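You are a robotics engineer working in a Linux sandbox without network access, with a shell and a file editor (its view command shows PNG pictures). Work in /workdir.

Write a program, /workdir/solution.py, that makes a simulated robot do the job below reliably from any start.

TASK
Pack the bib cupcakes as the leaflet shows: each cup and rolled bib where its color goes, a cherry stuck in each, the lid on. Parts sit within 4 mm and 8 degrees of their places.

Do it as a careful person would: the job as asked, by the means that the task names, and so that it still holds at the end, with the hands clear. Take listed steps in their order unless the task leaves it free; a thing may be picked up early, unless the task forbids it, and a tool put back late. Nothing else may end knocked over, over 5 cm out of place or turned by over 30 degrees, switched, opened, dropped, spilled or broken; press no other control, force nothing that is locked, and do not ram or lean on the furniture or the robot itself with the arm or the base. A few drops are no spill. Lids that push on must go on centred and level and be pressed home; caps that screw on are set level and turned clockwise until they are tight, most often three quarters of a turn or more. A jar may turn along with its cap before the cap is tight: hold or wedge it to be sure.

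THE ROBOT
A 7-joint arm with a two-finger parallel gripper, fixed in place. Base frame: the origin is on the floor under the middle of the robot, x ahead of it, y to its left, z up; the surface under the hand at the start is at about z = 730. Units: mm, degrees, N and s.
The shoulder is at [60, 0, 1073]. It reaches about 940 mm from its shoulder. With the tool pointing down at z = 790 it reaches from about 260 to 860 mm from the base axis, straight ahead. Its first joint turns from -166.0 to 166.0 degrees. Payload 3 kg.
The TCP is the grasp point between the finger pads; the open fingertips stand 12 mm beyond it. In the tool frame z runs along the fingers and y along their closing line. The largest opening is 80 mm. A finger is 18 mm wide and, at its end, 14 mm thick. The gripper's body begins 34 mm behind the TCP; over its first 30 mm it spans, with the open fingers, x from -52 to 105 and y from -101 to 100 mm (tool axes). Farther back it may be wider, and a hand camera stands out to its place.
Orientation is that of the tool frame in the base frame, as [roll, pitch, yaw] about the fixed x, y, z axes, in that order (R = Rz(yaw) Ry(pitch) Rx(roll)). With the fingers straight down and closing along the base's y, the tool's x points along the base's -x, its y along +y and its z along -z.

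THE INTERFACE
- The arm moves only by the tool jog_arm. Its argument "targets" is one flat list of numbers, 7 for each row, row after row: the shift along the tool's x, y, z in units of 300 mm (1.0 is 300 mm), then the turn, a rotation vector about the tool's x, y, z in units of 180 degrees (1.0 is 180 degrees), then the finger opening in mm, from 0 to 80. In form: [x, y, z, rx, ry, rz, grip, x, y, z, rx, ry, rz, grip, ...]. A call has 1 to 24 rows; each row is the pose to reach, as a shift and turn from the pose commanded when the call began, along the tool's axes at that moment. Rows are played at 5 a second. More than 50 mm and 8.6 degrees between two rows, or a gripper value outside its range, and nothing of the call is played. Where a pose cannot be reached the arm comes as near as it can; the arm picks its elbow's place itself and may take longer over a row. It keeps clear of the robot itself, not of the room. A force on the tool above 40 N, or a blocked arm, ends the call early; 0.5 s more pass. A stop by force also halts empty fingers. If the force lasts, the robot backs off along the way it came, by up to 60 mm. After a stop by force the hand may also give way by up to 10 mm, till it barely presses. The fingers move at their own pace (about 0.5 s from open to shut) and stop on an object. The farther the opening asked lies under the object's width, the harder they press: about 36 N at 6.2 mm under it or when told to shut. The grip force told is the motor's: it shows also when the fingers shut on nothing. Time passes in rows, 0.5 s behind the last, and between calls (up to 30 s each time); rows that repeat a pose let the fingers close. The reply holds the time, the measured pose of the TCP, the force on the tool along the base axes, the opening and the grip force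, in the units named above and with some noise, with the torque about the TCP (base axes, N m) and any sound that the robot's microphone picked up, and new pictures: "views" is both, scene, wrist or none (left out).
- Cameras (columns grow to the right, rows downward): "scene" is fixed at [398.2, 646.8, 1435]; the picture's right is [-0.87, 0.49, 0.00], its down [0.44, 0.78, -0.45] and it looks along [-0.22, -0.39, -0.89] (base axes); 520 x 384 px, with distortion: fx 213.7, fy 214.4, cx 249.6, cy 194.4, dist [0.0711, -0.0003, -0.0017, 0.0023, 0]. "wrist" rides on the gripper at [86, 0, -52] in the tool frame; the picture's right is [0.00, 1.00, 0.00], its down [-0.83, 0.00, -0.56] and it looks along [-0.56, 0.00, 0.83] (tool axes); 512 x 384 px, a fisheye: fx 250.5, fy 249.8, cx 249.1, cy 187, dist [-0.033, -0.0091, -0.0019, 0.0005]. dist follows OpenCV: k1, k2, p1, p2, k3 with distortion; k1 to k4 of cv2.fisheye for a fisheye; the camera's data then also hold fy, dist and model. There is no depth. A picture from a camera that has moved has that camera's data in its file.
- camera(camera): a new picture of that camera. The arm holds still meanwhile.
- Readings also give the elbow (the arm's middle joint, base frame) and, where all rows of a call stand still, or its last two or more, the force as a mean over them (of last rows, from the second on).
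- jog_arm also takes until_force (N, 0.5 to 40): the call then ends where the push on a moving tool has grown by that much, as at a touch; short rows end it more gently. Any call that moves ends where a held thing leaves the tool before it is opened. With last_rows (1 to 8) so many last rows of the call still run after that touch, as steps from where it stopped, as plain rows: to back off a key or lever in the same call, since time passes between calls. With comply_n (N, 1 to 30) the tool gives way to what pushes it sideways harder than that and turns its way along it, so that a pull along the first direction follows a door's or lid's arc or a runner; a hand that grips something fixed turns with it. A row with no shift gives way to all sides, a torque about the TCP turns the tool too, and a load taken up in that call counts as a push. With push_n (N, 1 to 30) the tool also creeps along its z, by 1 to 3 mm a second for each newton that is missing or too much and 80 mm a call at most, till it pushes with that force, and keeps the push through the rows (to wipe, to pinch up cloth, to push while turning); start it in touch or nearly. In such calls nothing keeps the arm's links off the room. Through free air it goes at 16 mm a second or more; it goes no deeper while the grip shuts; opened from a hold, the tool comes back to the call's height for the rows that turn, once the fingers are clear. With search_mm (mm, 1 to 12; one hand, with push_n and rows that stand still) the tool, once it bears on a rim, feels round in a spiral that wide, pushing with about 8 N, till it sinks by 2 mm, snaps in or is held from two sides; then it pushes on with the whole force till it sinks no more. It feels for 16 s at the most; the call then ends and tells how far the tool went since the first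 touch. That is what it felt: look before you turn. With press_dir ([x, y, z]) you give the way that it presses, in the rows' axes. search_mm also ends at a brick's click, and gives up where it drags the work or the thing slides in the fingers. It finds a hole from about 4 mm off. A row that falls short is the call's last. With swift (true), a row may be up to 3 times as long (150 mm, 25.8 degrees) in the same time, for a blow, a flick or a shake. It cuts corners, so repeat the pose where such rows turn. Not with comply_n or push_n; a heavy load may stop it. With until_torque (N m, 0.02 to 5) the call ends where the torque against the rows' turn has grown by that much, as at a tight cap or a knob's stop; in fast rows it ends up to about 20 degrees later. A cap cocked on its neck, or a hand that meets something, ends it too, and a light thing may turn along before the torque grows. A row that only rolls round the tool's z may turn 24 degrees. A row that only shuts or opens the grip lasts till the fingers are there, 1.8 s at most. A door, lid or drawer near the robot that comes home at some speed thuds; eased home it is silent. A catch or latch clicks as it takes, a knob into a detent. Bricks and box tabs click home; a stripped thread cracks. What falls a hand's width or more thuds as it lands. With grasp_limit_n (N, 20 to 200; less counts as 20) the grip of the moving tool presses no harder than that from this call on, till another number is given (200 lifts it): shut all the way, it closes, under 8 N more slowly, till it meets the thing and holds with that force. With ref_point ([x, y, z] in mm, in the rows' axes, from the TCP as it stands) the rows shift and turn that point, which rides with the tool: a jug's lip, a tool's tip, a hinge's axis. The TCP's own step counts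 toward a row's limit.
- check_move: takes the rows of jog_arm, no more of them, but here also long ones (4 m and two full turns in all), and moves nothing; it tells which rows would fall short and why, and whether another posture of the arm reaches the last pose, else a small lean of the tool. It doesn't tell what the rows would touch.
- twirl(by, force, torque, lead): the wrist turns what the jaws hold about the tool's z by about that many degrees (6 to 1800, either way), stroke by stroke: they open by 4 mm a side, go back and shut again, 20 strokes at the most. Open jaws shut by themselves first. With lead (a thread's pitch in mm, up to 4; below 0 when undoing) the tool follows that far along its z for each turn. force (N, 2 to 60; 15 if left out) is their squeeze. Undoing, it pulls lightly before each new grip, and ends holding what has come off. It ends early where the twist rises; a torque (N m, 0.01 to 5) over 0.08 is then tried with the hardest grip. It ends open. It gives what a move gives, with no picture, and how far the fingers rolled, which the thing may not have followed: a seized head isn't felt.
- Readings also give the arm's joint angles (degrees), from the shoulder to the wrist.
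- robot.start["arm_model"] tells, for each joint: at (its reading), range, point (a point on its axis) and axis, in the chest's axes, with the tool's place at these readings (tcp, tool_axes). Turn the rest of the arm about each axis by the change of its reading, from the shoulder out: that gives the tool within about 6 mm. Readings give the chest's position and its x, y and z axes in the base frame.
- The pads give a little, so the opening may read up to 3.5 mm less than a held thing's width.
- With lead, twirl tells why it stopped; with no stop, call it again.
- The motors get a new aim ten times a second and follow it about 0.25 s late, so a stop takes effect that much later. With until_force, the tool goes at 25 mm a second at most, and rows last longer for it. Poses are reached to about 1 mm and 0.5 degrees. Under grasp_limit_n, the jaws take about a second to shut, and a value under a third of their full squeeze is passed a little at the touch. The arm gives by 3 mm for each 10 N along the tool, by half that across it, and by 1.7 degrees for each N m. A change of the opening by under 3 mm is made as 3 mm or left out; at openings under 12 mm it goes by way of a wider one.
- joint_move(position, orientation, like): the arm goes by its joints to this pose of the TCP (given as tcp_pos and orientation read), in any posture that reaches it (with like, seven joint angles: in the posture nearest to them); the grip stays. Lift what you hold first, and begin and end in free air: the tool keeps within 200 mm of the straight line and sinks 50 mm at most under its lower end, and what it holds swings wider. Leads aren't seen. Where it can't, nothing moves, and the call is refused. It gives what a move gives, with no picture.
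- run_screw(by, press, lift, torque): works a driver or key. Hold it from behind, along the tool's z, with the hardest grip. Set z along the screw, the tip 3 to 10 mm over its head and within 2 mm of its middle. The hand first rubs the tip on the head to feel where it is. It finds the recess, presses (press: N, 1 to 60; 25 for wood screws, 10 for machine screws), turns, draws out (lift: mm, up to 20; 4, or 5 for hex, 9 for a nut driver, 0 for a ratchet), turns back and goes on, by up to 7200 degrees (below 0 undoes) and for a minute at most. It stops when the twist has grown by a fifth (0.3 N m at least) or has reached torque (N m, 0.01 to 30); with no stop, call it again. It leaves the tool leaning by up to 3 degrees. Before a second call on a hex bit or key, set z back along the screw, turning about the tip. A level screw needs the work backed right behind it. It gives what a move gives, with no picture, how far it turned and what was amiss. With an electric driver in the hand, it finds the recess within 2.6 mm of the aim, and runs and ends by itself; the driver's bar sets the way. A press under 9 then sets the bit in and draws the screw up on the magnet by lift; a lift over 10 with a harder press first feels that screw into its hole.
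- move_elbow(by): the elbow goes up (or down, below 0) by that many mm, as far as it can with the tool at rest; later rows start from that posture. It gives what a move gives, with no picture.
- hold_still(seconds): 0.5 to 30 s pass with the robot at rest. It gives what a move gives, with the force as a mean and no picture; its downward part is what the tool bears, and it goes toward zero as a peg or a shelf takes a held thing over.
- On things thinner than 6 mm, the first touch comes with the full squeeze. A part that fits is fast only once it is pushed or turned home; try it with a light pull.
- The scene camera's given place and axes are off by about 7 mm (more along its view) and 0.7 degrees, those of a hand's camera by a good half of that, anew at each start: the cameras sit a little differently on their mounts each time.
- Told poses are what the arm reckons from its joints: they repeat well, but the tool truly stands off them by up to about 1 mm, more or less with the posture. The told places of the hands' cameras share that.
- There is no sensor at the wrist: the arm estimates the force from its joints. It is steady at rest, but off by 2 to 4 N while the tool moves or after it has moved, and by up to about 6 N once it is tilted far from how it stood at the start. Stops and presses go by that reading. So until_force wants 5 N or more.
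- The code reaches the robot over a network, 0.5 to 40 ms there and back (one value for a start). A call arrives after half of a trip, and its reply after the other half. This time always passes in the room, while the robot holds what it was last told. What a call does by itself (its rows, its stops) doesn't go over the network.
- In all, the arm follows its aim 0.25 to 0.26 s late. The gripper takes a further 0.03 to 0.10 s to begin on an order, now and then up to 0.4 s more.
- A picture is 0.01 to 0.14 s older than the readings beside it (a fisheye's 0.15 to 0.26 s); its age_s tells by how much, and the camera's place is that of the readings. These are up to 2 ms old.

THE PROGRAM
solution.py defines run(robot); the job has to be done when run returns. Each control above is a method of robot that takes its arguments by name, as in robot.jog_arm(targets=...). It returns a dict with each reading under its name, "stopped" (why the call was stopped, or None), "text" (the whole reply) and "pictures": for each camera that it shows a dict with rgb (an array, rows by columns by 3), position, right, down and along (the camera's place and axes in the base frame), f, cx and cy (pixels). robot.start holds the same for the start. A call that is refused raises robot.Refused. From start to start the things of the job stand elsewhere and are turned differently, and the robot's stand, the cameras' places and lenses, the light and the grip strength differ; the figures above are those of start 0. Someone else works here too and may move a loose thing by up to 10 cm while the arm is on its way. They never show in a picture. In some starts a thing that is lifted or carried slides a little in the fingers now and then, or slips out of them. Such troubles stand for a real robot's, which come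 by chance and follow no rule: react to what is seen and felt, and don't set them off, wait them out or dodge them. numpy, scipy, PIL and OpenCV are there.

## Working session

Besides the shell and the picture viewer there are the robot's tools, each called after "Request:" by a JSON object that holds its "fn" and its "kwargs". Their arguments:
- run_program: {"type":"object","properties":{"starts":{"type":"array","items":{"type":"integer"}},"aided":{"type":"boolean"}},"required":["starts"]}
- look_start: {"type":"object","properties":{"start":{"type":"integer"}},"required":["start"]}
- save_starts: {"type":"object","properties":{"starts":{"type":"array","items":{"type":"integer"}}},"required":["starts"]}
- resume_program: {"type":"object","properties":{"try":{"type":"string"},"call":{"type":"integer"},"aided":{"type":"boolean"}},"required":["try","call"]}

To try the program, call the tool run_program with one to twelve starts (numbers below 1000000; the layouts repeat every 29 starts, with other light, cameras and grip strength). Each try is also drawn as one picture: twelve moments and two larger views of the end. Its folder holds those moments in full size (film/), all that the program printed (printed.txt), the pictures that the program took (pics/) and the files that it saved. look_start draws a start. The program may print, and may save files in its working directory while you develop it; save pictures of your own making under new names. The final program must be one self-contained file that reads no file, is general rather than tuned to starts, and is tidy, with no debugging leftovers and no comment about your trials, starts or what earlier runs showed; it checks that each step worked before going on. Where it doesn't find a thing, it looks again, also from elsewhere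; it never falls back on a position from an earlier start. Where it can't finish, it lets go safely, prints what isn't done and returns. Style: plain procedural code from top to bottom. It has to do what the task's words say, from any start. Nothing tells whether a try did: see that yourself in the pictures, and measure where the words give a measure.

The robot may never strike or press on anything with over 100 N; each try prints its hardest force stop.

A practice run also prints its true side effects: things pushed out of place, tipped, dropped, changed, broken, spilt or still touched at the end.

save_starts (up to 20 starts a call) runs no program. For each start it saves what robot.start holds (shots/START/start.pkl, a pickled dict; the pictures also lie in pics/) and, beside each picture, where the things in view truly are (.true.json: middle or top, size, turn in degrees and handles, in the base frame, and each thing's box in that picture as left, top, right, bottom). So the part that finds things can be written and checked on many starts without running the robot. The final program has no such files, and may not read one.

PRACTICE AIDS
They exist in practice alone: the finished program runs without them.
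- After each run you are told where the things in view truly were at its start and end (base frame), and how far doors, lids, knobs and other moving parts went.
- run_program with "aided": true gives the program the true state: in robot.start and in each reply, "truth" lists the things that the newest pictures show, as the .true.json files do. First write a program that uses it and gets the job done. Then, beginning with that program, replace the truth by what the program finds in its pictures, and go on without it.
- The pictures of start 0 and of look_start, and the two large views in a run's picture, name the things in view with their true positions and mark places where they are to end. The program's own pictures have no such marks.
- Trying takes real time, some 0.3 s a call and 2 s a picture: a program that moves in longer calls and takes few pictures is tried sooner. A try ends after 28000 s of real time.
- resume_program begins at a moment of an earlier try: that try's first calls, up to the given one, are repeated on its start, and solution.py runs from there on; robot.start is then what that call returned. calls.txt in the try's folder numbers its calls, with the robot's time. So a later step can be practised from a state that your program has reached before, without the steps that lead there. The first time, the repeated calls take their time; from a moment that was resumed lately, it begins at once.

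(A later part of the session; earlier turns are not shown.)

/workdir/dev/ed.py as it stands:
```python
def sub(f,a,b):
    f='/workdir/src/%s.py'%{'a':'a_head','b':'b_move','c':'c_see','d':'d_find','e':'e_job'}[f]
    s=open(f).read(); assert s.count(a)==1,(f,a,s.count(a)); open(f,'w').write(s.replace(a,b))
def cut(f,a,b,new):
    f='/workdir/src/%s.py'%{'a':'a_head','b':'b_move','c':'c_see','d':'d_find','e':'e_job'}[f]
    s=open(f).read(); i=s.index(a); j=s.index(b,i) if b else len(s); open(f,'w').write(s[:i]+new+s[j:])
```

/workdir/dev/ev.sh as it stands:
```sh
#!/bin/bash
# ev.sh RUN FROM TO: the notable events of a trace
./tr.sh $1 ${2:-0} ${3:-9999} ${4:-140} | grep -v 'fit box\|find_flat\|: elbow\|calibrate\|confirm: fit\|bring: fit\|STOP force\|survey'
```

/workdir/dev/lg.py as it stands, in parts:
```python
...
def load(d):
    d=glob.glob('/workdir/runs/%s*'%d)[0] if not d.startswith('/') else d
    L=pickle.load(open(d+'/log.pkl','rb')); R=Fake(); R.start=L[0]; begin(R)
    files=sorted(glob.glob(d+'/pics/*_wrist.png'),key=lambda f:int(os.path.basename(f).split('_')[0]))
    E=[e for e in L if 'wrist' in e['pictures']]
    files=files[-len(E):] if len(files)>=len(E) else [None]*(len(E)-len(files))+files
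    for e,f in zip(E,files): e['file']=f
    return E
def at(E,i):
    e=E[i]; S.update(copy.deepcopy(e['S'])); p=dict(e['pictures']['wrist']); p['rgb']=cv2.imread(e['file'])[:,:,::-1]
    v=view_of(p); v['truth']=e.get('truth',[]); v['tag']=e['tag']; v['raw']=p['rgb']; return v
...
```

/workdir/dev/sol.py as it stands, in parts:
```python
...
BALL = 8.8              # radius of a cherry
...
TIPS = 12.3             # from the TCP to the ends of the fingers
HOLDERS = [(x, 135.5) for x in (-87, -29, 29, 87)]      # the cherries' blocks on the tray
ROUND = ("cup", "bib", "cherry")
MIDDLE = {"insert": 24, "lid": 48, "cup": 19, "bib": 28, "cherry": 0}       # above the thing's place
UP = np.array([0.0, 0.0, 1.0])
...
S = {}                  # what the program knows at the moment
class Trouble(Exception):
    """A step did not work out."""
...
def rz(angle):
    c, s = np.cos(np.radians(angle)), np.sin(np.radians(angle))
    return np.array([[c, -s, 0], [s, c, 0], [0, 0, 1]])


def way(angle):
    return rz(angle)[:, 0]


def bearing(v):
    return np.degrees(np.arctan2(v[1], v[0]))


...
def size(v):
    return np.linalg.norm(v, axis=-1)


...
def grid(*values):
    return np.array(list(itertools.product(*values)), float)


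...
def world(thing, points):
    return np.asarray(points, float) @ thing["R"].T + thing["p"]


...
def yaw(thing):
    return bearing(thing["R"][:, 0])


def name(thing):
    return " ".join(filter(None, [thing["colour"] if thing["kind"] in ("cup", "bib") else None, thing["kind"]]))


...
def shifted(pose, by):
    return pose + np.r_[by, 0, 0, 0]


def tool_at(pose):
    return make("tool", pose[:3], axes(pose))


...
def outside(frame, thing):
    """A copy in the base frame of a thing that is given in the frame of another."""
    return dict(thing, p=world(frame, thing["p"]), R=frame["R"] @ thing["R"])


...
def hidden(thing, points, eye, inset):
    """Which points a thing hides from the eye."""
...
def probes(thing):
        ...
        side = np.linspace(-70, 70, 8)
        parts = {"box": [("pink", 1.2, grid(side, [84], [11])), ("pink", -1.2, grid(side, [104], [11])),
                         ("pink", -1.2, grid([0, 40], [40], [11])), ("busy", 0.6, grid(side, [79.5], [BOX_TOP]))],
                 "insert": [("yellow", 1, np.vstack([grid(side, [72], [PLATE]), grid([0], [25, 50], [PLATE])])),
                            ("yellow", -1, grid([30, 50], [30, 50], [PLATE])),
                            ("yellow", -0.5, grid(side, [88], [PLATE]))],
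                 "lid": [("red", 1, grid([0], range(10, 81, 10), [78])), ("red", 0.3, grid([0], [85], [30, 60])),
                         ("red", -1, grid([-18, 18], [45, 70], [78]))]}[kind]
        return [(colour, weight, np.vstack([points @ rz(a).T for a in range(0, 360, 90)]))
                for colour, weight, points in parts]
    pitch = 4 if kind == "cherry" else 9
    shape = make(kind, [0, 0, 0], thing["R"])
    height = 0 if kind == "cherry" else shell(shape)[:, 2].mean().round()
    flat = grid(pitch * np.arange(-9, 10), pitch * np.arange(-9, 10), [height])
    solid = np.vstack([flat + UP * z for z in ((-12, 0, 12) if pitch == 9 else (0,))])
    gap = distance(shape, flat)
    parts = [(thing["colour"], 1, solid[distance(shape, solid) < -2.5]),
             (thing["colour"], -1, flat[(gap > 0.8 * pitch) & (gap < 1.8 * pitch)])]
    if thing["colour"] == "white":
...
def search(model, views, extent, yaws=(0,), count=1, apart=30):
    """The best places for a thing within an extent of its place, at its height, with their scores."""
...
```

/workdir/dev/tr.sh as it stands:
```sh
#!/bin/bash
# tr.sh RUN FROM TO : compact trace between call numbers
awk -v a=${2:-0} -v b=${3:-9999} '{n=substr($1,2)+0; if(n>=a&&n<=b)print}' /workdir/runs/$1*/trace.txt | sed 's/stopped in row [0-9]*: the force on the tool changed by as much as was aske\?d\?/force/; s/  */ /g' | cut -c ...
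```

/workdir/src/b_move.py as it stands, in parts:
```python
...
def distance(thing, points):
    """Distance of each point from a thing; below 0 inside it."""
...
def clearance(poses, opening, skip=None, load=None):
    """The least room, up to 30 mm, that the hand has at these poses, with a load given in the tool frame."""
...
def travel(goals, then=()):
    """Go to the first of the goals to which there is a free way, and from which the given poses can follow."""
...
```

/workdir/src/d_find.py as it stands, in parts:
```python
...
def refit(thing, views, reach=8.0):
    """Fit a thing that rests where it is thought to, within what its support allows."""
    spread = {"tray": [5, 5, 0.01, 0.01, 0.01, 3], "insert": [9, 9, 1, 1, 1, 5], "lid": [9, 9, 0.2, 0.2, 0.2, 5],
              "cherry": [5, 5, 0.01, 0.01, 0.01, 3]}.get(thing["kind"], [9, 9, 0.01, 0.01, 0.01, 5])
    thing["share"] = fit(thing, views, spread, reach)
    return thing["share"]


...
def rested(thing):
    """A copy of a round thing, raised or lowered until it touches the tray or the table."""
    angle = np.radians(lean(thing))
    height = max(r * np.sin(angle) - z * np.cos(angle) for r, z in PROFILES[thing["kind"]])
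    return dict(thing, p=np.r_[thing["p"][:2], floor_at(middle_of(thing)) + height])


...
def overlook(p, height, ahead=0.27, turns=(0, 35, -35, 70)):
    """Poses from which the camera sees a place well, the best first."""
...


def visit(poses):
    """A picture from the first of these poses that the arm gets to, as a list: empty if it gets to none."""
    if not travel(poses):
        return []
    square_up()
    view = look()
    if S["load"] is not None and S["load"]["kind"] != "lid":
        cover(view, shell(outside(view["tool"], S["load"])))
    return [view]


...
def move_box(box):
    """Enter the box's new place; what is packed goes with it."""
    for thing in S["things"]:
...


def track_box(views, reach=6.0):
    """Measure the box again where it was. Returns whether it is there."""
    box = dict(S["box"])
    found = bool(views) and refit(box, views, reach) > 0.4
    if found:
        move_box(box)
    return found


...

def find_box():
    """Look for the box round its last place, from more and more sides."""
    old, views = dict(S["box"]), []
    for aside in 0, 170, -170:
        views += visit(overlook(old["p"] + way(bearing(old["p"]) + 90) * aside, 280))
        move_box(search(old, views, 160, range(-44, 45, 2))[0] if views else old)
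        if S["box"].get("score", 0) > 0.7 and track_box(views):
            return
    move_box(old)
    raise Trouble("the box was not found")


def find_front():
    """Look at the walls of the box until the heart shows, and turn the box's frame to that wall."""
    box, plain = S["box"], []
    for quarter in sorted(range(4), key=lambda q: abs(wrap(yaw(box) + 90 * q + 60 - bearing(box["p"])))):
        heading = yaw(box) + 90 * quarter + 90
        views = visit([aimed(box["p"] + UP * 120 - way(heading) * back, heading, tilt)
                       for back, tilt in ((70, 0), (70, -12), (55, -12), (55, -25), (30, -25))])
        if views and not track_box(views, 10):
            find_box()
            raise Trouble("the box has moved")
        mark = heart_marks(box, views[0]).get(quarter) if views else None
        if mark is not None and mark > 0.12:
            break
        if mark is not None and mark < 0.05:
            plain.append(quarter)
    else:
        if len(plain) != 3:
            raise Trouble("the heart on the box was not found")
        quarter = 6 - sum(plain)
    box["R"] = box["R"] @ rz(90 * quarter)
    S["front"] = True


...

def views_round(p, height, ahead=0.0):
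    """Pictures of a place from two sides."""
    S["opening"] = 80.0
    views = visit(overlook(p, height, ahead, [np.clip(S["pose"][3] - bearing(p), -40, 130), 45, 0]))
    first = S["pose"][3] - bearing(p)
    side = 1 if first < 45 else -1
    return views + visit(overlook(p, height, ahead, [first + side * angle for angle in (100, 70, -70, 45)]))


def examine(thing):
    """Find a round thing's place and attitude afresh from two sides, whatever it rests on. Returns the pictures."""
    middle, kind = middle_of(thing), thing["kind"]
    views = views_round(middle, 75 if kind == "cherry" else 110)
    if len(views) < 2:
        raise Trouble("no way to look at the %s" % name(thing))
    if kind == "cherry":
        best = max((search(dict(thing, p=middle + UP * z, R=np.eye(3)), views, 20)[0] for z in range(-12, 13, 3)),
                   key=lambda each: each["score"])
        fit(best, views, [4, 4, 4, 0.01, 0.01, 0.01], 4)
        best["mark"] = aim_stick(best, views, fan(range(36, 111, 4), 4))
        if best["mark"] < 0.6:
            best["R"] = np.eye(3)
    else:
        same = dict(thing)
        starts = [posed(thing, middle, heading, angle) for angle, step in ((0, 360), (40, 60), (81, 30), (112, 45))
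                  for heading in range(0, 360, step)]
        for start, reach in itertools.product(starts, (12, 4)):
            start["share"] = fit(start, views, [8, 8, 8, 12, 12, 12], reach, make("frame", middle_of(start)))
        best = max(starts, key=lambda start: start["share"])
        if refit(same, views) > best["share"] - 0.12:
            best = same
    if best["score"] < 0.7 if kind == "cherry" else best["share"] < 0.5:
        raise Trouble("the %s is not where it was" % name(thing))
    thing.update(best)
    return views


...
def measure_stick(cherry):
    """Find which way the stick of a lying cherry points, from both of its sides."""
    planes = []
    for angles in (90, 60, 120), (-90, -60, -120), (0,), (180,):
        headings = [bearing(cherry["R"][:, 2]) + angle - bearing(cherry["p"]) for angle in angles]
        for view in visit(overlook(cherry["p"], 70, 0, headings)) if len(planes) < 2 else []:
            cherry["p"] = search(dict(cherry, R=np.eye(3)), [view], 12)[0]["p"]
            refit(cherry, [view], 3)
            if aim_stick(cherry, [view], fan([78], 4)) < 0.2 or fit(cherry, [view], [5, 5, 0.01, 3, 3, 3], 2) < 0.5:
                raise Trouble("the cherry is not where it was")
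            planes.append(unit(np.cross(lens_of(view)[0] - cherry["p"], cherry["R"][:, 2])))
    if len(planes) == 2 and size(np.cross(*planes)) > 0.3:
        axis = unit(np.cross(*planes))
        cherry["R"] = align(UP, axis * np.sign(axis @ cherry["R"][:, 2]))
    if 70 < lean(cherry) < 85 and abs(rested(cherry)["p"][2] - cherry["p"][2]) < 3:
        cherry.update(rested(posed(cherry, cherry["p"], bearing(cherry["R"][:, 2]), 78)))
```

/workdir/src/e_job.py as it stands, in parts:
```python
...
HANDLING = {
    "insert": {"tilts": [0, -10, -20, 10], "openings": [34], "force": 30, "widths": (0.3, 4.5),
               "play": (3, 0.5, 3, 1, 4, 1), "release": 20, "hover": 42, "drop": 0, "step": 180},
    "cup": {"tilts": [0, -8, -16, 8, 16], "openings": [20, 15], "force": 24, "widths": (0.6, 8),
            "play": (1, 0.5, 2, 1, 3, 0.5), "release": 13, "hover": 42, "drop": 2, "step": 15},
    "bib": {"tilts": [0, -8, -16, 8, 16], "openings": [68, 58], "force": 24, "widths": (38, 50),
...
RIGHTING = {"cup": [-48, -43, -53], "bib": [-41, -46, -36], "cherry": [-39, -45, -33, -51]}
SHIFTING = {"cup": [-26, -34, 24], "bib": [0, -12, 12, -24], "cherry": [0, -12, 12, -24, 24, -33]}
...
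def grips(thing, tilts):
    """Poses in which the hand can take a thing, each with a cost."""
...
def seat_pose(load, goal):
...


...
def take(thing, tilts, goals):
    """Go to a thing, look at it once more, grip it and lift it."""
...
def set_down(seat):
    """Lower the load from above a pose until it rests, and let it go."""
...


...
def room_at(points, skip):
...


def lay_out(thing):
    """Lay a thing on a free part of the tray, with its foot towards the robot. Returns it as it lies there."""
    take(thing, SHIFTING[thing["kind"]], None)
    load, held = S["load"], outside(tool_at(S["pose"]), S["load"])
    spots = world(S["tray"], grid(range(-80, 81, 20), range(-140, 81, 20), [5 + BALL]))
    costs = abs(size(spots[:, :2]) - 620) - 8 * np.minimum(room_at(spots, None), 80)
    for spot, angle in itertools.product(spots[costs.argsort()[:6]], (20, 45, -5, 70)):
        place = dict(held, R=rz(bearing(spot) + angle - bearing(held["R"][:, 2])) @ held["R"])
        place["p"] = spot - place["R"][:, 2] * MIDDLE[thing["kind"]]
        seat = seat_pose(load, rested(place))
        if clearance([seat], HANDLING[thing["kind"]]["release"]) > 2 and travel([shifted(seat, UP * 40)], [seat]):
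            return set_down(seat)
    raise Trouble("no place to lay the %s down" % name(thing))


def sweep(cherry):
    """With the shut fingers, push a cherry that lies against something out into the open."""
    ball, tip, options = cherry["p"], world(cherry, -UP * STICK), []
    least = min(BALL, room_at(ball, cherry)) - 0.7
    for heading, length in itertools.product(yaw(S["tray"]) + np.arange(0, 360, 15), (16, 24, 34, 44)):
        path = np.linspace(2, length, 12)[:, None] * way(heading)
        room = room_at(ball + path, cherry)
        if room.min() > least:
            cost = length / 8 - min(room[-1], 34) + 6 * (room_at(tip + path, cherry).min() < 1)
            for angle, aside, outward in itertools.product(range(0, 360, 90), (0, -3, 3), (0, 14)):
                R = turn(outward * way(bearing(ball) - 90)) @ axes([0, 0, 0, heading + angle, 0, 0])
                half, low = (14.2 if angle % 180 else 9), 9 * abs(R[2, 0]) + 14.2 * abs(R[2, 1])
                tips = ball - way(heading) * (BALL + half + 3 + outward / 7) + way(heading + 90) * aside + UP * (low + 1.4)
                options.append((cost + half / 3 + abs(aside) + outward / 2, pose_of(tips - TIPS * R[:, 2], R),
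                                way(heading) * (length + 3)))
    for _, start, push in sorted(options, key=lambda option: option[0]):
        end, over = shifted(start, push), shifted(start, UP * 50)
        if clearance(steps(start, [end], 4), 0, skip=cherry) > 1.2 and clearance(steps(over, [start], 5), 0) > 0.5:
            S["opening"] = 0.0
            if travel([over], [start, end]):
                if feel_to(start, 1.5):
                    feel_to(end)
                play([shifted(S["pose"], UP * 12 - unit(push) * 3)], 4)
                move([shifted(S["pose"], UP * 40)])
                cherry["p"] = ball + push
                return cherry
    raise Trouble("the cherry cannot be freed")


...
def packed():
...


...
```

```bash
cd /workdir/dev; ./ev.sh 039_start1004 1 2000 150 | grep -v 'plan_grip' | awk 'NR>20' | grep -n 'DROP\|TROUBLE\|examine\|stick\|swept\|plan\|spots' | head -110
```

```text
12:c133 p36 bring: DROP green bib 0.62
14:c134 p36 bring: TROUBLE the arm stopped: test drop
15:c140 p38 find_near: spots [432.7 497.4 735. ] [([429.0, 504.0, 745.0], 0.82)]
16:c144 p40 find_near: examine green bib [436.2 482.2 765.9] err [0.5 0. 0.5] lean 45.5/45 {'score': 0.82, 'share': 0.94}
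17:c148 p42 : examine green bib [436.1 482.1 765.9] err [ 0.6 -0. 0.5] lean 45.5/45 {'score': 0.82, 'share': 0.94}
25:c173 p47 bring: DROP blue bib 0.44
27:c174 p47 bring: TROUBLE the arm stopped: test drop
36:c203 p53 bring: DROP pink bib 0.07
38:c204 p53 bring: TROUBLE the arm stopped: test drop
47:c234 p59 bring: DROP yellow bib 0.75
49:c235 p59 bring: TROUBLE the arm stopped: test drop
50:c242 p61 find_near: spots [378.8 599.9 735. ] [([384.0, 597.0, 757.0], 0.64), ([406.0, 543.0, 733.0], 0.36)]
51:c246 p63 find_near: examine yellow bib [384.9 580.2 747.4] err [ 1.8 -2.4 5.7] lean 33.6/0 {'score': 0.64, 'share': 0.53}
52:c246 p63 take: plan None 0.5s
53:c246 p63 take: TROUBLE no way to take the yellow bib
55:c252 p66 find_near: spots [384.9 580.2 735. ] [([384.0, 594.0, 757.0], 0.63), ([406.0, 544.0, 733.0], 0.41), ([457.0, 535.0, 733.0], 0.39)]
56:c256 p68 find_near: examine yellow bib [392.5 581.6 809.2] err [ 4. -4. 20.3] lean 148.7/0 {'score': 0.63, 'share': 0.56}
57:c260 p70 : examine yellow bib [391.7 582.2 809.2] err [ 3.3 -3.3 20.3] lean 148.7/0 {'score': 0.63, 'share': 0.58}
58:c260 p70 : plan None 0.1s
59:c260 p70 lay_out/take: plan None 0.0s
60:c260 p70 lay_out/take: TROUBLE no way to take the yellow bib
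61:c276 p77 find_near: spots [391.7 582.2 735. ] [([381.0, 600.0, 745.0], 0.66), ([410.0, 543.0, 733.0], 0.46)]
62:c280 p79 find_near: examine yellow bib [386.3 599.1 738.7] err [3. 0.4 1.6] lean 4.9/0 {'score': 0.66, 'share': 0.71}
73:c312 p88 bring: DROP cherry 0.44
75:c313 p88 bring: TROUBLE the arm stopped: test drop
77:c323 p92 find_fallen/find_near: spots [515.9 475.7 735. ] [([474.0, 458.0, 741.0], 0.76)]
78:c327 p94 find_near/examine: TROUBLE the cherry is not where it was
79:c333 p96 find_fallen/find_near: spots [255.2 346.1 735. ] [([473.0, 458.0, 741.0], 0.43)]
80:c337 p98 find_near/examine: TROUBLE the cherry is not where it was
81:c343 p100 find_fallen/find_near: spots [301.8 697.5 735. ] [([180.0, 879.0, 741.0], 0.43)]
82:c343 p100 find_near/examine: TROUBLE no way to look at the cherry
83:c348 p102 find_fallen/find_near: spots [735.5 191.6 735. ] []
84:c353 p104 find_fallen/find_near: spots [417.9 101.1 735. ] []
85:c359 p106 find_fallen/find_near: spots [-27. 429.2 735. ] []
86:c364 p108 find_fallen/find_near: spots [-34.5 759.2 735. ] []
87:c364 p108 find_fallen: TROUBLE no cherry was found
97:c393 p118 confirm: examine cherry [432.3 495.7 803.7] err [ 8.9 8.6 10.5] lean 80.0/5 {'score': 0.95, 'share': 0.9, 'mark': 0.66}
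98:c393 p118 confirm: TROUBLE the cherry is not in its place
99:c400 p121 recover/find_box: TROUBLE the box was not found
100:c404 p123 find_near: spots [432.3 495.7 735. ] [([433.0, 495.0, 805.0], 0.89), ([474.0, 458.0, 741.0], 0.7)]
101:c408 p125 find_near: examine cherry [432.1 495.6 803.6] err [ 1.1 -1.4 -0.1] lean 0.0/5 {'score': 0.93, 'mark': 0.25}
108:c424 p131 bring: DROP cherry 0.93
110:c425 p131 bring: TROUBLE the arm stopped: test drop
111:c431 p133 find_near: spots [456.4 573.7 735. ] [([455.0, 573.0, 805.0], 0.91), ([474.0, 460.0, 741.0], 0.78)]
112:c435 p135 find_near: examine cherry [455.7 574.4 803.6] err [ 0.7 0.4 -0.1] lean 0.0/1 {'score': 0.93, 'mark': 0.33}
114:c444 p139 : stick err [ 1.1 -0.3 0.1] dir -2 lean 78.0/78
115:c444 p139 : plan None 0.8s
119:c460 p142 : examine cherry [556.3 271.8 743.3] err [0.2 0. 0.1] dir -1 lean 80.0/78 {'score': 0.95, 'share': 1.0, 'mark': 0.95}
120:c465 p144 : stick err [0.6 0.2 0.1] dir -1 lean 78.0/78
127:c485 p149 confirm: examine cherry [352.1 522.4 804.4] err [-0.9 0.4 0.7] lean 0.0/4 {'score': 0.9, 'share': 1.0, 'mark': 0.22}
129:c500 p155 find_fallen/find_near: spots [626.6 342.5 735. ] [([475.0, 458.0, 741.0], 0.86)]
130:c504 p157 find_fallen/find_near: examine cherry [473.9 459.1 739. ] err [ 1. 0.3 -0. ] dir -147 lean 76.0/78 {'score': 0.88, 'mark': 0.79}
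131:c509 p159 measure_stick: TROUBLE the cherry is not where it was
133:c525 p165 find_fallen/find_near: spots [478. 471.5 735. ] [([474.0, 460.0, 741.0], 0.86), ([718.0, 712.0, 741.0], 0.68)]
134:c529 p167 find_fallen/find_near: examine cherry [474. 459.4 738.7] err [ 1.1 0.6 -0.3] dir -147 lean 76.0/78 {'score': 0.9, 'mark': 0.82}
135:c534 p169 measure_stick: TROUBLE the cherry is not where it was
138:c552 p176 find_fallen/find_near: spots [480. 471.4 735. ] [([474.0, 459.0, 741.0], 0.86), ([716.0, 709.0, 741.0], 0.71)]
139:c556 p178 find_fallen/find_near: examine cherry [474.2 459.4 738.9] err [ 1.3 0.6 -0.2] dir -147 lean 76.0/78 {'score': 0.89, 'mark': 0.82}
140:c561 p180 measure_stick: TROUBLE the cherry is not where it was
142:c589 p191 find_fallen/find_near: spots [479.8 471.5 735. ] [([474.0, 457.0, 741.0], 0.87), ([716.0, 709.0, 741.0], 0.69)]
143:c593 p193 find_fallen/find_near: examine cherry [473.7 459.6 738.5] err [1. 0.4 0.3] dir -145 lean 80.0/78 {'score': 0.91, 'mark': 0.85}
144:c598 p195 measure_stick: TROUBLE the cherry is not where it was
147:c616 p202 find_fallen/find_near: spots [483.2 453.9 735. ] [([473.0, 458.0, 741.0], 0.86)]
148:c620 p204 find_fallen/find_near: examine cherry [474.1 459.7 738.8] err [1.4 0.6 0.6] dir -145 lean 80.0/78 {'score': 0.91, 'mark': 0.9}
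149:c625 p206 measure_stick: TROUBLE the cherry is not where it was
151:c641 p212 find_fallen/find_near: spots [477.9 471.2 735. ] [([474.0, 459.0, 741.0], 0.86), ([716.0, 709.0, 741.0], 0.7)]
152:c645 p214 find_fallen/find_near: examine cherry [474. 459.2 738.9] err [ 1.1 0.4 -0.2] dir -147 lean 76.0/78 {'score': 0.89, 'mark': 0.87}
153:c650 p216 measure_stick: TROUBLE the cherry is not where it was
156:c680 p228 find_fallen/find_near: spots [478. 471.4 735. ] [([474.0, 459.0, 741.0], 0.87), ([718.0, 709.0, 741.0], 0.7)]
157:c684 p230 find_fallen/find_near: examine cherry [474.1 459.2 739. ] err [ 1.2 0.4 -0.1] dir -147 lean 76.0/78 {'score': 0.9, 'mark': 0.83}
158:c689 p232 measure_stick: TROUBLE the cherry is not where it was
160:c705 p238 find_fallen/find_near: spots [477.7 471.5 735. ] [([474.0, 460.0, 741.0], 0.85), ([718.0, 710.0, 741.0], 0.69)]
161:c709 p240 find_fallen/find_near: examine cherry [474.1 459.1 739.3] err [ 1.3 -0. 1.1] dir -145 lean 80.0/78 {'score': 0.88, 'mark': 0.82}
162:c714 p242 measure_stick: TROUBLE the cherry is not where it was
165:c732 p249 find_fallen/find_near: spots [476.3 471.3 735. ] [([474.0, 459.0, 741.0], 0.86), ([716.0, 709.0, 741.0], 0.68)]
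166:c736 p251 find_fallen/find_near: examine cherry [474. 459.3 738.9] err [ 1.1 0.5 -0.2] dir -147 lean 76.0/78 {'score': 0.87, 'mark': 0.82}
167:c741 p253 measure_stick: TROUBLE the cherry is not where it was
169:c769 p264 find_fallen/find_near: spots [477.8 471.6 735. ] [([474.0, 460.0, 741.0], 0.85), ([718.0, 710.0, 741.0], 0.7)]
170:c773 p266 find_fallen/find_near: examine cherry [474.1 459.5 738.9] err [ 1.2 0.7 -0.2] dir -147 lean 76.0/78 {'score': 0.9, 'mark': 0.84}
171:c778 p268 measure_stick: TROUBLE the cherry is not where it was
174:c796 p275 find_fallen/find_near: spots [482.3 452.4 735. ] [([474.0, 458.0, 741.0], 0.88)]
175:c800 p277 find_fallen/find_near: examine cherry [473.7 459.7 738.7] err [1. 0.6 0.5] dir -145 lean 80.0/78 {'score': 0.9, 'mark': 0.86}
176:c805 p279 measure_stick: TROUBLE the cherry is not where it was
178:c821 p285 find_fallen/find_near: spots [477.5 471.4 735. ] [([474.0, 459.0, 741.0], 0.86), ([718.0, 709.0, 741.0], 0.71)]
179:c825 p287 find_fallen/find_near: examine cherry [474.1 459.2 739.2] err [1.1 0.4 0.1] dir -147 lean 76.0/78 {'score': 0.89, 'mark': 0.86}
180:c830 p289 measure_stick: TROUBLE the cherry is not where it was
182:c839 p293 recover/find_box: TROUBLE the box was not found
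```

```bash
cd /workdir/dev; cat cr.py | head -30; python cr.py 039_start1004 4 60 4 474 459 739 156 157 158 159 92 93 94 95
```

```text
# cr.py run cols half scale x y z pics... : crops round a place
from lg import *
E=load(sys.argv[1]); h=int(sys.argv[3]); sc=float(sys.argv[4]); P=np.array(list(map(float,sys.argv[5:8]))); ims=[]
for i in map(int,sys.argv[8:]):
    v=at(E,i); im=canvas(v,sc); u=project(v,P)*sc
    im=cv2.getRectSubPix(im,(int(2*h*sc),)*2,(float(u[0]),float(u[1])))[::-1,::-1].copy()
    cv2.putText(im,'%d %s'%(i,v['tag'].split('/')[-1]),(3,14),0,.5,(0,255,255),1); ims.append(im)
tile(ims,int(sys.argv[2]))
```

View /workdir/dev/a.png

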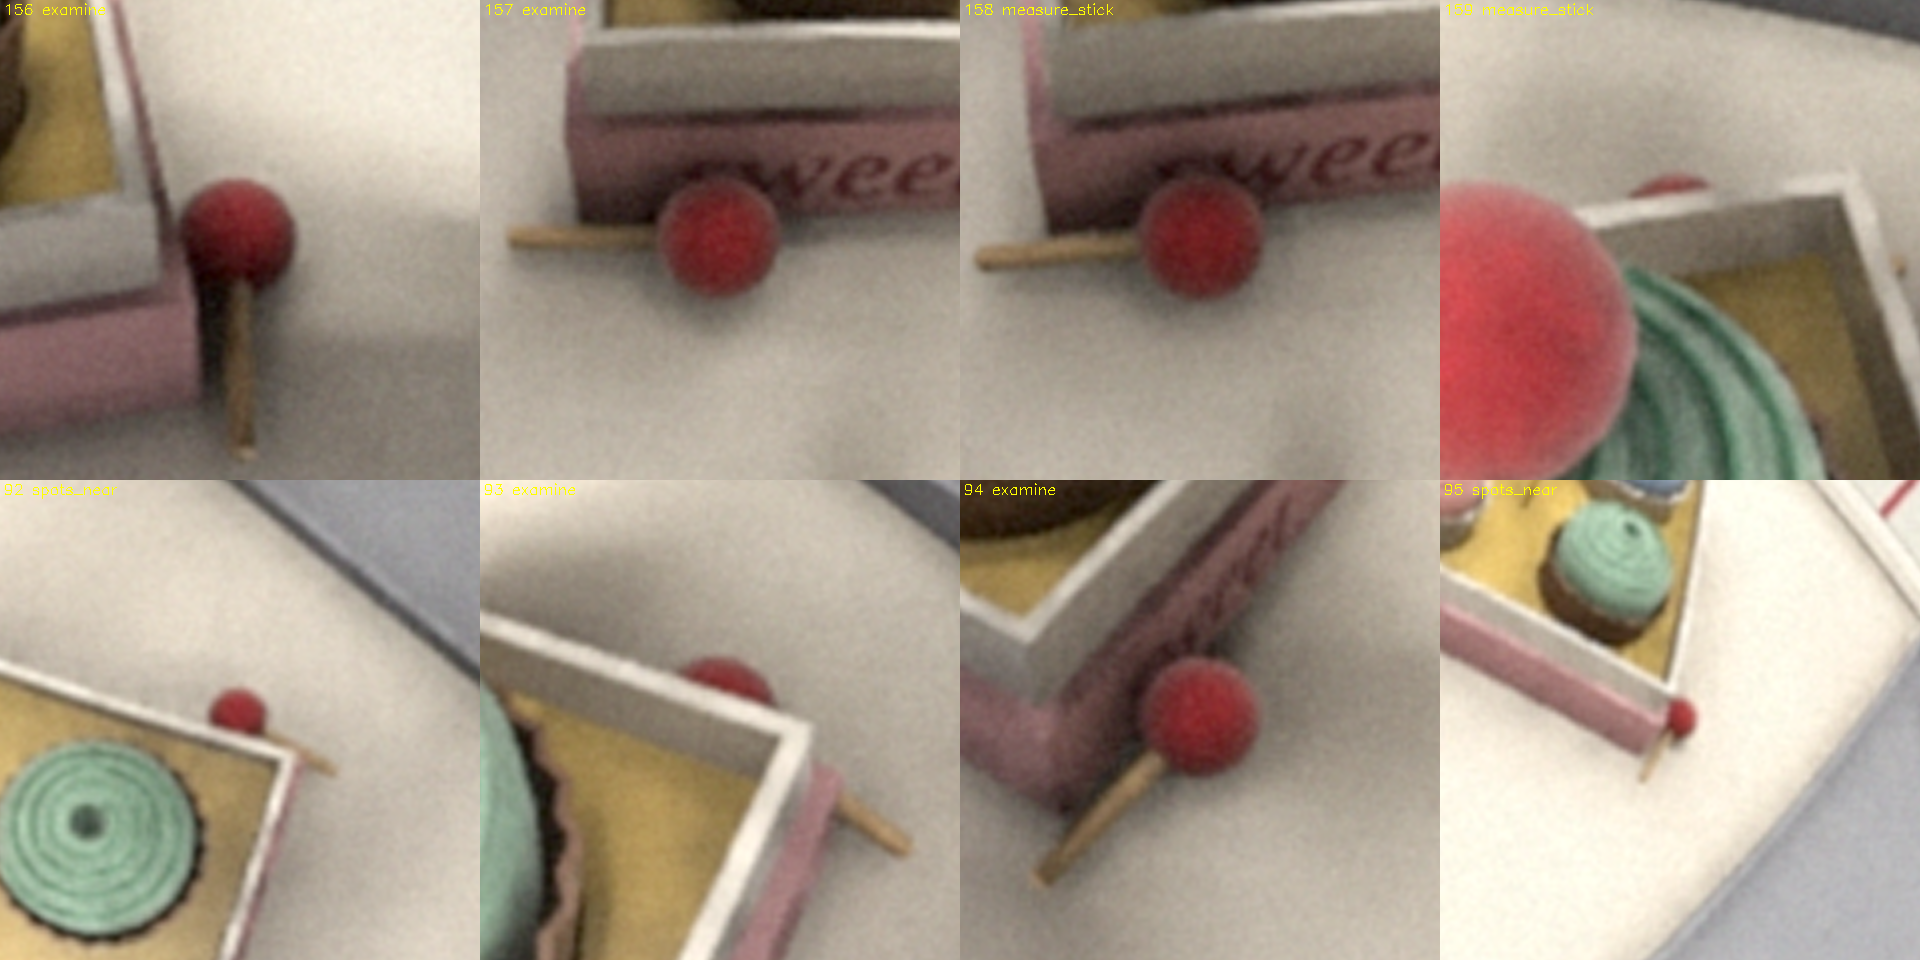

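```bash
cd /workdir/dev; cat lg.py; cat > q40.py <<'E'
from lg import *
E=load('039_start1004')
for pics in ((119,120,121),(291,292,293)):
    vs=[]
    for i in pics:
        v=at(E,i); vs.append(v); old=dict(S['box'])
        b=search(old,vs,160,range(-44,45,2))[0]
        print(i,v['tag'],old['p'],b['p'],round(float(b['score']),2),yaw(b)-yaw(old))
        b2=dict(b); print('   refit',refit(b2,vs,6),b2['p'])
E
python q40.py
```

```text
# load a traced run: E=load(dir); v=at(E,picture number) restores S as it was and gives the view
from off import *
import copy
def load(d):
    d=glob.glob('/workdir/runs/%s*'%d)[0] if not d.startswith('/') else d
    L=pickle.load(open(d+'/log.pkl','rb')); R=Fake(); R.start=L[0]; begin(R)
    files=sorted(glob.glob(d+'/pics/*_wrist.png'),key=lambda f:int(os.path.basename(f).split('_')[0]))
    E=[e for e in L if 'wrist' in e['pictures']]
    files=files[-len(E):] if len(files)>=len(E) else [None]*(len(E)-len(files))+files
    for e,f in zip(E,files): e['file']=f
    return E
def at(E,i):
    e=E[i]; S.update(copy.deepcopy(e['S'])); p=dict(e['pictures']['wrist']); p['rgb']=cv2.imread(e['file'])[:,:,::-1]
    v=view_of(p); v['truth']=e.get('truth',[]); v['tag']=e['tag']; v['raw']=p['rgb']; return v
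if __name__=='__main__':
    # lg.py run cols scale overlay pics...
    E=load(sys.argv[1]); sc=float(sys.argv[3]); ims=[]
    for i in map(int,sys.argv[5:]):
        v=at(E,i); im=canvas(v,sc)
        if int(sys.argv[4]) and 'white' in S:
            for t in S['things']+([outside(v['tool'],S['load'])] if S['load'] else []):
                if t['kind']!='leaflet' and size(t['p']-v['p'])<330: show(im,v,t,sc,int(sc>1.5))
        im=im[::-1,::-1].copy(); cv2.putText(im,'%d %s'%(i,v['tag'].split('/')[-1]),(3,14),0,.5,(0,255,255),1); ims.append(im)
    tile(ims,int(sys.argv[2]))
119 recover/find_box [404.9 548.9 730. ] [434.9 539.9 730. ] 0.66 2.0
   refit 0.398876404494382 [434.1 538.9 730. ]
120 recover/find_box [434.9 539.9 730. ] [404.9 548.9 730. ] 0.64 -2.0
   refit 0.7745358090185677 [404.9 548.7 730. ]
121 recover/find_box [404.9 548.9 730. ] [404.9 548.9 730. ] 0.7 -2.0
   refit 0.7547169811320755 [404.8 548.7 730. ]
291 recover/find_box [405.1 548.9 730. ] [435.1 539.9 730. ] 0.66 2.0
   refit 0.39766081871345027 [436.4 537.7 730. ]
292 recover/find_box [435.1 539.9 730. ] [405.1 548.9 730. ] 0.66 -2.0
   refit 0.7842105263157895 [404.9 548.5 730. ]
293 recover/find_box [405.1 548.9 730. ] [405.1 548.9 730. ] 0.7 -2.000000000000014
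   refit 0.7515432098765432 [405.  548.5 730. ]
```

```bash
cd /workdir/dev; cat off.py | head -30; grep -l 'find_box' ../runs/03[3-9]*/trace.txt | head -40; cat > q41.py <<'E'
from lg import *
import multiprocessing as mp
def one(d):
    out=[]
    try: E=load(d)
    except Exception as e: return out
    for i,e in enumerate(E):
        if i and e['tag'].endswith('find_box') and e['file']:
            v=at(E,i); old=dict(S['box']); n=len(packed())
            found=search(old,[v],160,range(-44,45,2),count=3,apart=15); r=[]
            for b in found:
                move_box(b); refit(b,[v],6); r.append('%.2f+%.2f d%.0f'%(b['score'],b['share'],size(b['p']-old['p'])))
            out.append('%s p%d n%d  '%(d[-13:],i,n)+' | '.join(r))
    return out[:4]
ds=[d for d in sorted(glob.glob('/workdir/runs/03[0-9]*')) if os.path.exists(d+'/log.pkl')]
with mp.Pool(4) as P:
    for o in P.map(one,ds):
        for l in o: print(l)
E
nproc; time python q41.py
```

```text
# offline helpers: load recorded runs as views
import sys,os,glob,pickle,json,time,numpy as np,cv2
np.set_printoptions(suppress=True,precision=1,linewidth=170)
src=''.join(open(f).read() for f in sorted(glob.glob('/workdir/src/*.py'))); open('/workdir/dev/sol.py','w').write(src)
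sys.path.insert(0,'/workdir/dev')
import sol; from sol import *
KIND={'cupcake box':'box','card insert':'insert','clear lid':'lid','baking cup':'cup','rolled bib':'bib','felt cherry pick':'cherry','bib tray':'tray','bib cupcake leaflet':'leaflet'}
class Fake: pass
def open_run(d):
    L=pickle.load(open(d+'/log.pkl','rb')); R=Fake(); R.start=L[0]; begin(R)
    files=sorted(glob.glob(d+'/pics/*_wrist.png'),key=lambda f:int(os.path.basename(f).split('_')[0])); E=[]; last=None
    for e in L:
        if 'orientation' in e: last=e
        if 'wrist' in e['pictures']: e['last']=last; e['file']=files[len(E)] if len(E)<len(files) else None; E.append(e)
    return E
def get(e):
    note(e['last']); p=dict(e['pictures']['wrist']); p['rgb']=cv2.imread(e['file'])[:,:,::-1]
    v=view_of(p); v['truth']=e.get('truth',[]); v['tag']=e['tag']; v['raw']=p['rgb']; return v
def from_truth(t):
    k=KIND.get(t['name']); c=np.array(t['centre'],float); R=rz(t['yaw'])
    if k=='cherry':
        if t['tilt']<20: return make(k,c+UP*12.6,colour='red')
        R=R@turn([t['tilt'],0,0]); return make(k,np.r_[(c+R[:,2]*12.7)[:2],743.7],R,'red')
    if k: return make(k,c-UP*{'box':18,'insert':24,'lid':48,'cup':19,'bib':28,'tray':9,'leaflet':0}[k],R)
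def truth(v,k=None): return [x for x in map(from_truth,v['truth']) if x and (k is None or x['kind']==k)]
def canvas(v,sc=2,gam=.8): return cv2.resize((255*(v['raw'][:,:,::-1]/255.)**gam).astype(np.uint8),None,fx=sc,fy=sc,interpolation=cv2.INTER_CUBIC)
def dots(im,uv,col,sc=2,r=0):
    for u in uv:
        x,y=np.round((u+.5)*sc-.5).astype(int); cv2.circle(im,(int(x),int(y)),r,col,-1)
def show(im,v,t,sc=2,r=1):
../runs/034_start223/trace.txt
../runs/034_start224/trace.txt
../runs/034_start226/trace.txt
../runs/034_start230/trace.txt
../runs/037_start244/trace.txt
../runs/037_start253/trace.txt
../runs/039_start1002/trace.txt
../runs/039_start1003/trace.txt
../runs/039_start1004/trace.txt
../runs/039_start1006/trace.txt
2
/031_start177 p88 n12  0.68+0.72 d2 | 0.67+0.35 d24 | 0.60+0.32 d39
/031_start177 p89 n12  0.74+0.80 d2 | 0.70+0.32 d42 | 0.64+0.32 d29
/031_start177 p160 n12  0.70+0.69 d2 | 0.67+0.34 d21 | 0.63+0.31 d38
/032_start180 p78 n11  0.65+0.26 d35 | 0.64+0.29 d57 | 0.62+0.70 d1
/032_start180 p79 n11  0.75+0.47 d26 | 0.64+0.38 d14 | 0.55+0.79 d37
/032_start180 p80 n11  0.78+0.77 d1 | 0.76+0.34 d54 | 0.65+0.34 d38
/032_start180 p105 n12  0.65+0.26 d34 | 0.64+0.68 d1 | 0.63+0.30 d64
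/032_start203 p84 n10  0.83+0.67 d1 | 0.63+0.27 d35 | 0.58+0.28 d52
/032_start203 p147 n10  0.81+0.67 d1 | 0.61+0.29 d40 | 0.58+0.33 d40
/032_start203 p217 n10  0.80+0.65 d1 | 0.61+0.27 d41 | 0.57+0.36 d39
/032_start203 p286 n10  0.82+0.68 d1 | 0.63+0.27 d40 | 0.58+0.32 d40
/034_start223 p86 n9  0.72+0.37 d23 | 0.71+0.23 d7 | 0.63+0.18 d14
/034_start223 p87 n9  0.93+0.78 d24 | 0.77+0.52 d27 | 0.72+0.38 d14
/034_start223 p88 n9  1.02+0.82 d6 | 0.81+0.52 d16 | 0.79+0.53 d14
/034_start223 p147 n9  0.71+0.36 d28 | 0.70+0.21 d6 | 0.66+0.18 d15
/034_start224 p117 n12  0.72+0.68 d26 | 0.64+0.32 d13 | 0.52+0.37 d55
/034_start224 p149 n12  0.74+0.77 d1 | 0.63+0.36 d38 | 0.52+0.37 d40
/034_start224 p183 n12  0.75+0.75 d1 | 0.62+0.37 d38 | 0.54+0.38 d39
/034_start224 p218 n12  0.76+0.76 d1 | 0.63+0.37 d36 | 0.52+0.38 d40
/034_start226 p98 n13  0.58+0.08 d156 | 0.57+0.08 d163 | 0.51+0.07 d144
/034_start226 p99 n13  0.77+0.68 d155 | 0.66+0.15 d7 | 0.60+0.10 d22
/034_start226 p100 n13  0.66+0.70 d226 | 0.57+0.10 d15 | 0.56+0.15 d140
/034_start230 p93 n12  0.67+0.30 d26 | 0.64+0.66 d1 | 0.61+0.28 d53
/034_start230 p94 n12  1.04+0.69 d28 | 0.81+0.43 d17 | 0.74+0.53 d32
/034_start230 p141 n12  0.68+0.31 d30 | 0.65+0.68 d1 | 0.62+0.29 d53
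/034_start230 p142 n12  1.05+0.71 d30 | 0.80+0.44 d19 | 0.75+0.52 d32
/037_start244 p164 n12  0.69+0.43 d16 | 0.65+0.28 d4 | 0.62+0.38 d30
/037_start244 p165 n12  0.93+0.81 d17 | 0.76+0.50 d24 | 0.72+0.41 d32
/037_start244 p230 n12  0.69+0.44 d17 | 0.65+0.50 d15 | 0.62+0.39 d31
/037_start244 p231 n12  0.90+0.79 d17 | 0.75+0.50 d24 | 0.69+0.43 d33
/037_start253 p45 n6  0.84+0.75 d1 | 0.63+0.41 d16 | 0.61+0.35 d33
/037_start253 p106 n6  0.86+0.72 d1 | 0.63+0.44 d13 | 0.62+0.35 d31
/037_start253 p120 n6  0.85+0.77 d1 | 0.62+0.38 d31 | 0.58+0.40 d14
/037_start253 p168 n6  0.85+0.75 d1 | 0.62+0.42 d14 | 0.61+0.40 d33
039_start1002 p100 n7  0.68+0.46 d20 | 0.65+0.83 d0 | 0.58+0.37 d33
039_start1002 p101 n7  0.91+0.85 d19 | 0.73+0.54 d2 | 0.70+0.39 d35
039_start1002 p141 n8  0.69+0.44 d20 | 0.67+0.75 d1 | 0.61+0.38 d33
039_start1002 p142 n8  0.95+0.83 d19 | 0.73+0.55 d3 | 0.71+0.44 d24
039_start1003 p93 n11  0.81+0.80 d1 | 0.66+0.38 d42 | 0.58+0.38 d42
039_start1003 p114 n11  0.81+0.81 d1 | 0.68+0.40 d41 | 0.61+0.38 d41
039_start1003 p135 n11  0.81+0.81 d1 | 0.68+0.41 d40 | 0.61+0.38 d43
039_start1003 p166 n12  0.82+0.80 d1 | 0.67+0.38 d43 | 0.60+0.38 d40
039_start1004 p71 n8  0.65+0.36 d31 | 0.60+0.68 d1 | 0.55+0.34 d50
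039_start1004 p72 n8  0.75+0.81 d32 | 0.63+0.33 d50 | 0.58+0.38 d18
039_start1004 p73 n8  0.79+0.79 d1 | 0.75+0.51 d14 | 0.61+0.47 d30
039_start1004 p119 n9  0.66+0.36 d31 | 0.59+0.69 d0 | 0.54+0.30 d47
039_start1006 p102 n7  0.70+0.35 d22 | 0.63+0.67 d0 | 0.62+0.34 d36
039_start1006 p103 n7  0.89+0.77 d22 | 0.75+0.38 d20 | 0.72+0.52 d25
039_start1006 p130 n7  0.71+0.33 d26 | 0.63+0.67 d0 | 0.61+0.15 d14
039_start1006 p131 n7  0.88+0.80 d26 | 0.76+0.35 d14 | 0.72+0.54 d29
real	0m22.310s
user	0m35.604s
sys	0m0.893s
```

```bash
cd /workdir; cp -r src dev/src_ctx8; cd dev; cat > e40.py <<'E'
from ed import *
# box search helped by the bibs in it
sub('c','''        return [(colour, weight, np.vstack([points @ rz(a).T for a in range(0, 360, 90)]))
                for colour, weight, points in parts]
''','''        bibs = [task for task in packed() if task[0] == "bib" and kind == "box"]
        return [(colour, weight, np.vstack([points @ rz(a).T for a in range(0, 360, 90)])) for colour, weight, points in parts] \\
            + [(colour, 0.3, grid([-12, 12], [-12, 12], [54]) + [*place, 0]) for _, colour, place in bibs]
''')
cut('d','def find_box():','def find_front():','''def find_box():
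    """Look for the box round its last place, from more and more sides."""
    old, views = dict(S["box"]), []
    for aside, least in (0, 0.62), (170, 0.6), (-170, 0.5):
        views += visit(overlook(old["p"] + way(bearing(old["p"]) + 90) * aside, 280))
        found = search(old, views, 160, range(-44, 45, 2), count=3, apart=15) if views else []
        for box in found:
            move_box(box)
            refit(box, views, 6)
        found = [box for box in found if box["score"] > 0.5 and box["share"] > least]
        move_box(max(found, key=lambda box: box["share"], default=old))
        if found:
            return
    raise Trouble("the box was not found")


''')
# viewpoints from which nothing hides the thing
sub('d','''def visit(poses):''','''def hides(pose, p):
    """Whether something stands between a place and the camera, with the tool at a pose."""
    points, eye = p + grid([-4, 4], [-4, 4], [0]), world(tool_at(pose), CAMERA)
    return any(hidden(thing, points, eye, 0.0).any() for thing in S["things"]
               if thing["kind"] not in ("lid", "leaflet") and distance(thing, p) > 0)


def visit(poses):''')
sub('a','''HOLDERS = ''','''CAMERA = (86, 0, -52)   # about where the hand's camera rides, in the tool frame
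HOLDERS = ''')
cut('d','def views_round(','def examine(','''def views_round(p, height, ahead=0.0):
    """Pictures of a place from two sides."""
    def picture(turns):
        return visit(sorted(overlook(p, height, ahead, turns), key=lambda pose: hides(pose, p)))

    S["opening"] = 80.0
    views = picture([np.clip(S["pose"][3] - bearing(p), -40, 130), 45, 0, 100, -50, 150])
    first = S["pose"][3] - bearing(p)
    side = 1 if first < 45 else -1
    return views + picture([first + side * angle for angle in (100, 70, -70, 45, -100, -45)])


''')
sub('d','''        for view in visit(overlook(cherry["p"], 70, 0, headings)) if len(planes) < 2 else []:
''','''        poses = [pose for pose in overlook(cherry["p"], 70, 0, headings) if not hides(pose, cherry["p"])]
        for view in visit(poses) if len(planes) < 2 else []:
''')
cut('e','def lay_out(thing):','def sweep(','''def righting_room(thing):
    """The room that the hand has to take a lying thing so as to set it upright."""
    _, grip = min(grips(thing, RIGHTING[thing["kind"]][:1]), key=lambda option: option[0])
    return clearance([grip], HANDLING[thing["kind"]]["openings"][0])


def lay_out(thing):
    """Lay a thing on a free part of the tray, with its foot towards the robot. Returns it as it lies there."""
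    take(thing, SHIFTING[thing["kind"]], None)
    load, held, options = S["load"], outside(tool_at(S["pose"]), S["load"]), []
    spots = world(S["tray"], grid(range(-80, 81, 20), range(-140, 81, 20), [5 + BALL]))
    costs = abs(size(spots[:, :2]) - 620) - 8 * np.minimum(room_at(spots, None), 80)
    for number, angle in itertools.product(costs.argsort()[:30], (20, 45, -5, 70)):
        place = dict(held, R=rz(bearing(spots[number]) + angle - bearing(held["R"][:, 2])) @ held["R"])
        place = rested(dict(place, p=spots[number] - place["R"][:, 2] * MIDDLE[thing["kind"]]))
        options.append((costs[number] + abs(angle - 25) + 400 * (righting_room(place) < 5), place))
    for _, place in sorted(options, key=lambda option: option[0])[:40]:
        seat = seat_pose(load, place)
        if clearance([seat], HANDLING[thing["kind"]]["release"]) > 2 and travel([shifted(seat, UP * 40)], [seat]):
            return set_down(seat)
    raise Trouble("no place to lay the %s down" % name(thing))


''')
E
python e40.py; time python q41.py | awk '{print $1,$2,$3,$4,$5,$6,$7,$8}' | awk '{split($4,a,"+"); if (a[2]<0.62) print}'
```

```text
/034_start226 p98 n13 0.76+0.50 d1 | 0.69+0.11 d23
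/037_start244 p164 n12 1.66+0.45 d8 | 1.27+0.14 d17
/037_start244 p230 n12 1.65+0.43 d8 | 1.27+0.13 d16
real	0m25.475s
user	0m41.017s
sys	0m0.816s
```

```bash
cd /workdir/dev; sed -i 's/refit(b,\[v\],6)/refit(b,[v],10)/' q41.py; python q41.py > q41.out; awk '{split($4,a,"+"); if (a[2]<0.66) print}' q41.out; echo; awk '{split($7,a,"+"); split($10,b,"+"); if (a[2]>0.5 || b[2]>0.5) print}' q41.out | head -20
```

```text
/034_start226 p98 n13  0.76+0.49 d1 | 0.69+0.11 d22 | 0.68+0.21 d26
/037_start244 p164 n12  1.66+0.44 d8 | 1.27+0.16 d13 | 1.25+0.14 d16
/037_start244 p230 n12  1.65+0.43 d8 | 1.27+0.15 d14 | 1.24+0.17 d21

/031_start177 p88 n12  1.63+0.72 d2 | 1.27+0.35 d24 | 1.18+0.55 d11
/031_start177 p160 n12  1.65+0.69 d2 | 1.26+0.33 d23 | 1.19+0.51 d10
/032_start180 p79 n11  1.70+0.80 d37 | 1.42+0.16 d23 | 1.31+0.51 d39
/032_start180 p105 n12  1.62+0.68 d1 | 1.20+0.56 d11 | 1.13+0.32 d29
/034_start223 p87 n9  2.06+0.77 d24 | 1.60+0.22 d36 | 1.44+0.51 d27
/034_start223 p88 n9  2.16+0.81 d6 | 1.51+0.53 d16 | 1.49+0.53 d14
/034_start224 p149 n12  1.56+0.77 d1 | 1.20+0.57 d13 | 1.19+0.37 d29
/034_start224 p183 n12  1.58+0.76 d1 | 1.20+0.36 d28 | 1.20+0.55 d13
/034_start224 p218 n12  1.59+0.76 d1 | 1.20+0.57 d13 | 1.20+0.39 d33
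/034_start230 p94 n12  1.95+0.68 d28 | 1.58+0.54 d32 | 1.54+0.43 d17
/034_start230 p142 n12  1.96+0.72 d30 | 1.57+0.53 d32 | 1.53+0.43 d19
/037_start244 p165 n12  1.85+0.81 d17 | 1.61+0.50 d24 | 1.40+0.52 d26
/037_start253 p45 n6  1.12+0.75 d1 | 0.79+0.54 d12 | 0.78+0.43 d13
/037_start253 p106 n6  1.14+0.72 d1 | 0.81+0.53 d13 | 0.79+0.49 d11
/037_start253 p120 n6  1.13+0.75 d1 | 0.80+0.54 d13 | 0.77+0.46 d11
/037_start253 p168 n6  1.13+0.75 d1 | 0.81+0.54 d13 | 0.78+0.48 d10
039_start1002 p101 n7  1.45+0.85 d18 | 1.04+0.54 d2 | 1.04+0.45 d24
039_start1002 p142 n8  1.79+0.84 d19 | 1.34+0.54 d3 | 1.30+0.50 d22
039_start1003 p114 n11  1.79+0.81 d1 | 1.16+0.55 d10 | 1.13+0.39 d28
039_start1006 p103 n7  1.43+0.76 d22 | 1.20+0.51 d25 | 1.15+0.52 d35
```

```bash
cd /workdir/dev; cat > e41.py <<'E'
from ed import *
cut('d','def find_box():','def find_front():','''def find_box():
    """Look for the box round its last place, from more and more sides."""
    old, views = dict(S["box"]), []
    for aside, least in (0, 0.6), (170, 0.55), (-170, 0.45):
        views += visit(overlook(old["p"] + way(bearing(old["p"]) + 90) * aside, 280))
        move_box(search(old, views, 160, range(-44, 45, 2))[0] if views else old)
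        if S["box"]["score"] > 0.6 and track_box(views, 8, least):
            return
    move_box(old)
    raise Trouble("the box was not found")


''')
sub('d','def track_box(views, reach=6.0):','def track_box(views, reach=6.0, least=0.4):')
sub('d','refit(box, views, reach) > 0.4','refit(box, views, reach) > least')
E
python e41.py; cd ../runs; cat 03[3-7]*/printed.txt | grep -v 'arm stopped' | sed 's/\(green\|blue\|pink\|yellow\|brown\|white\) //' | sort | uniq -c | sort -rn | head -30; grep -h 'fit box' 03[4-7]*/trace.txt | awk '{print $3, $6}' | awk '{k=$1; n[k]++; if(!(k in m)||$2<m[k])m[k]=$2; s[k]+=$2} END{for(k in n)print k,n[k],m[k],s[k]/n[k]}'
```

```text
     38 The box is packed.
     30 Trouble: no cherry was found.
      6 Trouble: the hand met something on its way to the cherry.
      6 Trouble: the cherry cannot be freed.
      5 Trouble: the cup is not where it was.
      5 Trouble: no way to take the cherry.
      5 Trouble: no bib was found.
      5 Not done: the lid at (0, 0) in the box.
      4 Trouble: no way to take the bib.
      4 Not done: the cherry at (40.5, 40.5) in the box.
      3 Trouble: the pictures of the insert do not agree.
      3 Not done: the cherry at (-40.5, -40.5) in the box.
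      2 Trouble: the cherry was too far out.
      2 Trouble: the cherry is not where it was.
      2 Trouble: the cherry is not in its place.
      2 Trouble: the bib is not where it was.
      2 Trouble: the bib has moved.
      2 Not done: the cherry at (40.5, -40.5) in the box.
      2 Not done: the cherry at (-40.5, 40.5) in the box.
      1 Trouble: the lid does not go into its place.
      1 Trouble: the hand met something on its way to the bib.
      1 Trouble: the grip on the lid failed.
      1 Trouble: the cup is not in its place.
      1 Trouble: the cup does not stay in its place.
      1 Trouble: the cherry has slipped out of the hand.
      1 Trouble: the box was not found.
      1 Trouble: no way to take the cup.
      1 Trouble: no way to carry the lid.
      1 Not done: the bib at (40.5, 40.5) in the box.
      1 Not done: the bib at (40.5, -40.5) in the box.
find_front: 98 0.49 0.77449
confirm/inspect: 353 0.36 0.832521
bring: 512 0.39 0.796367
recover/inspect: 34 0.80 0.871471
confirm: 138 0.71 0.847464
inspect: 72 0.58 0.882778
recover/find_box: 27 0.25 0.644074
```

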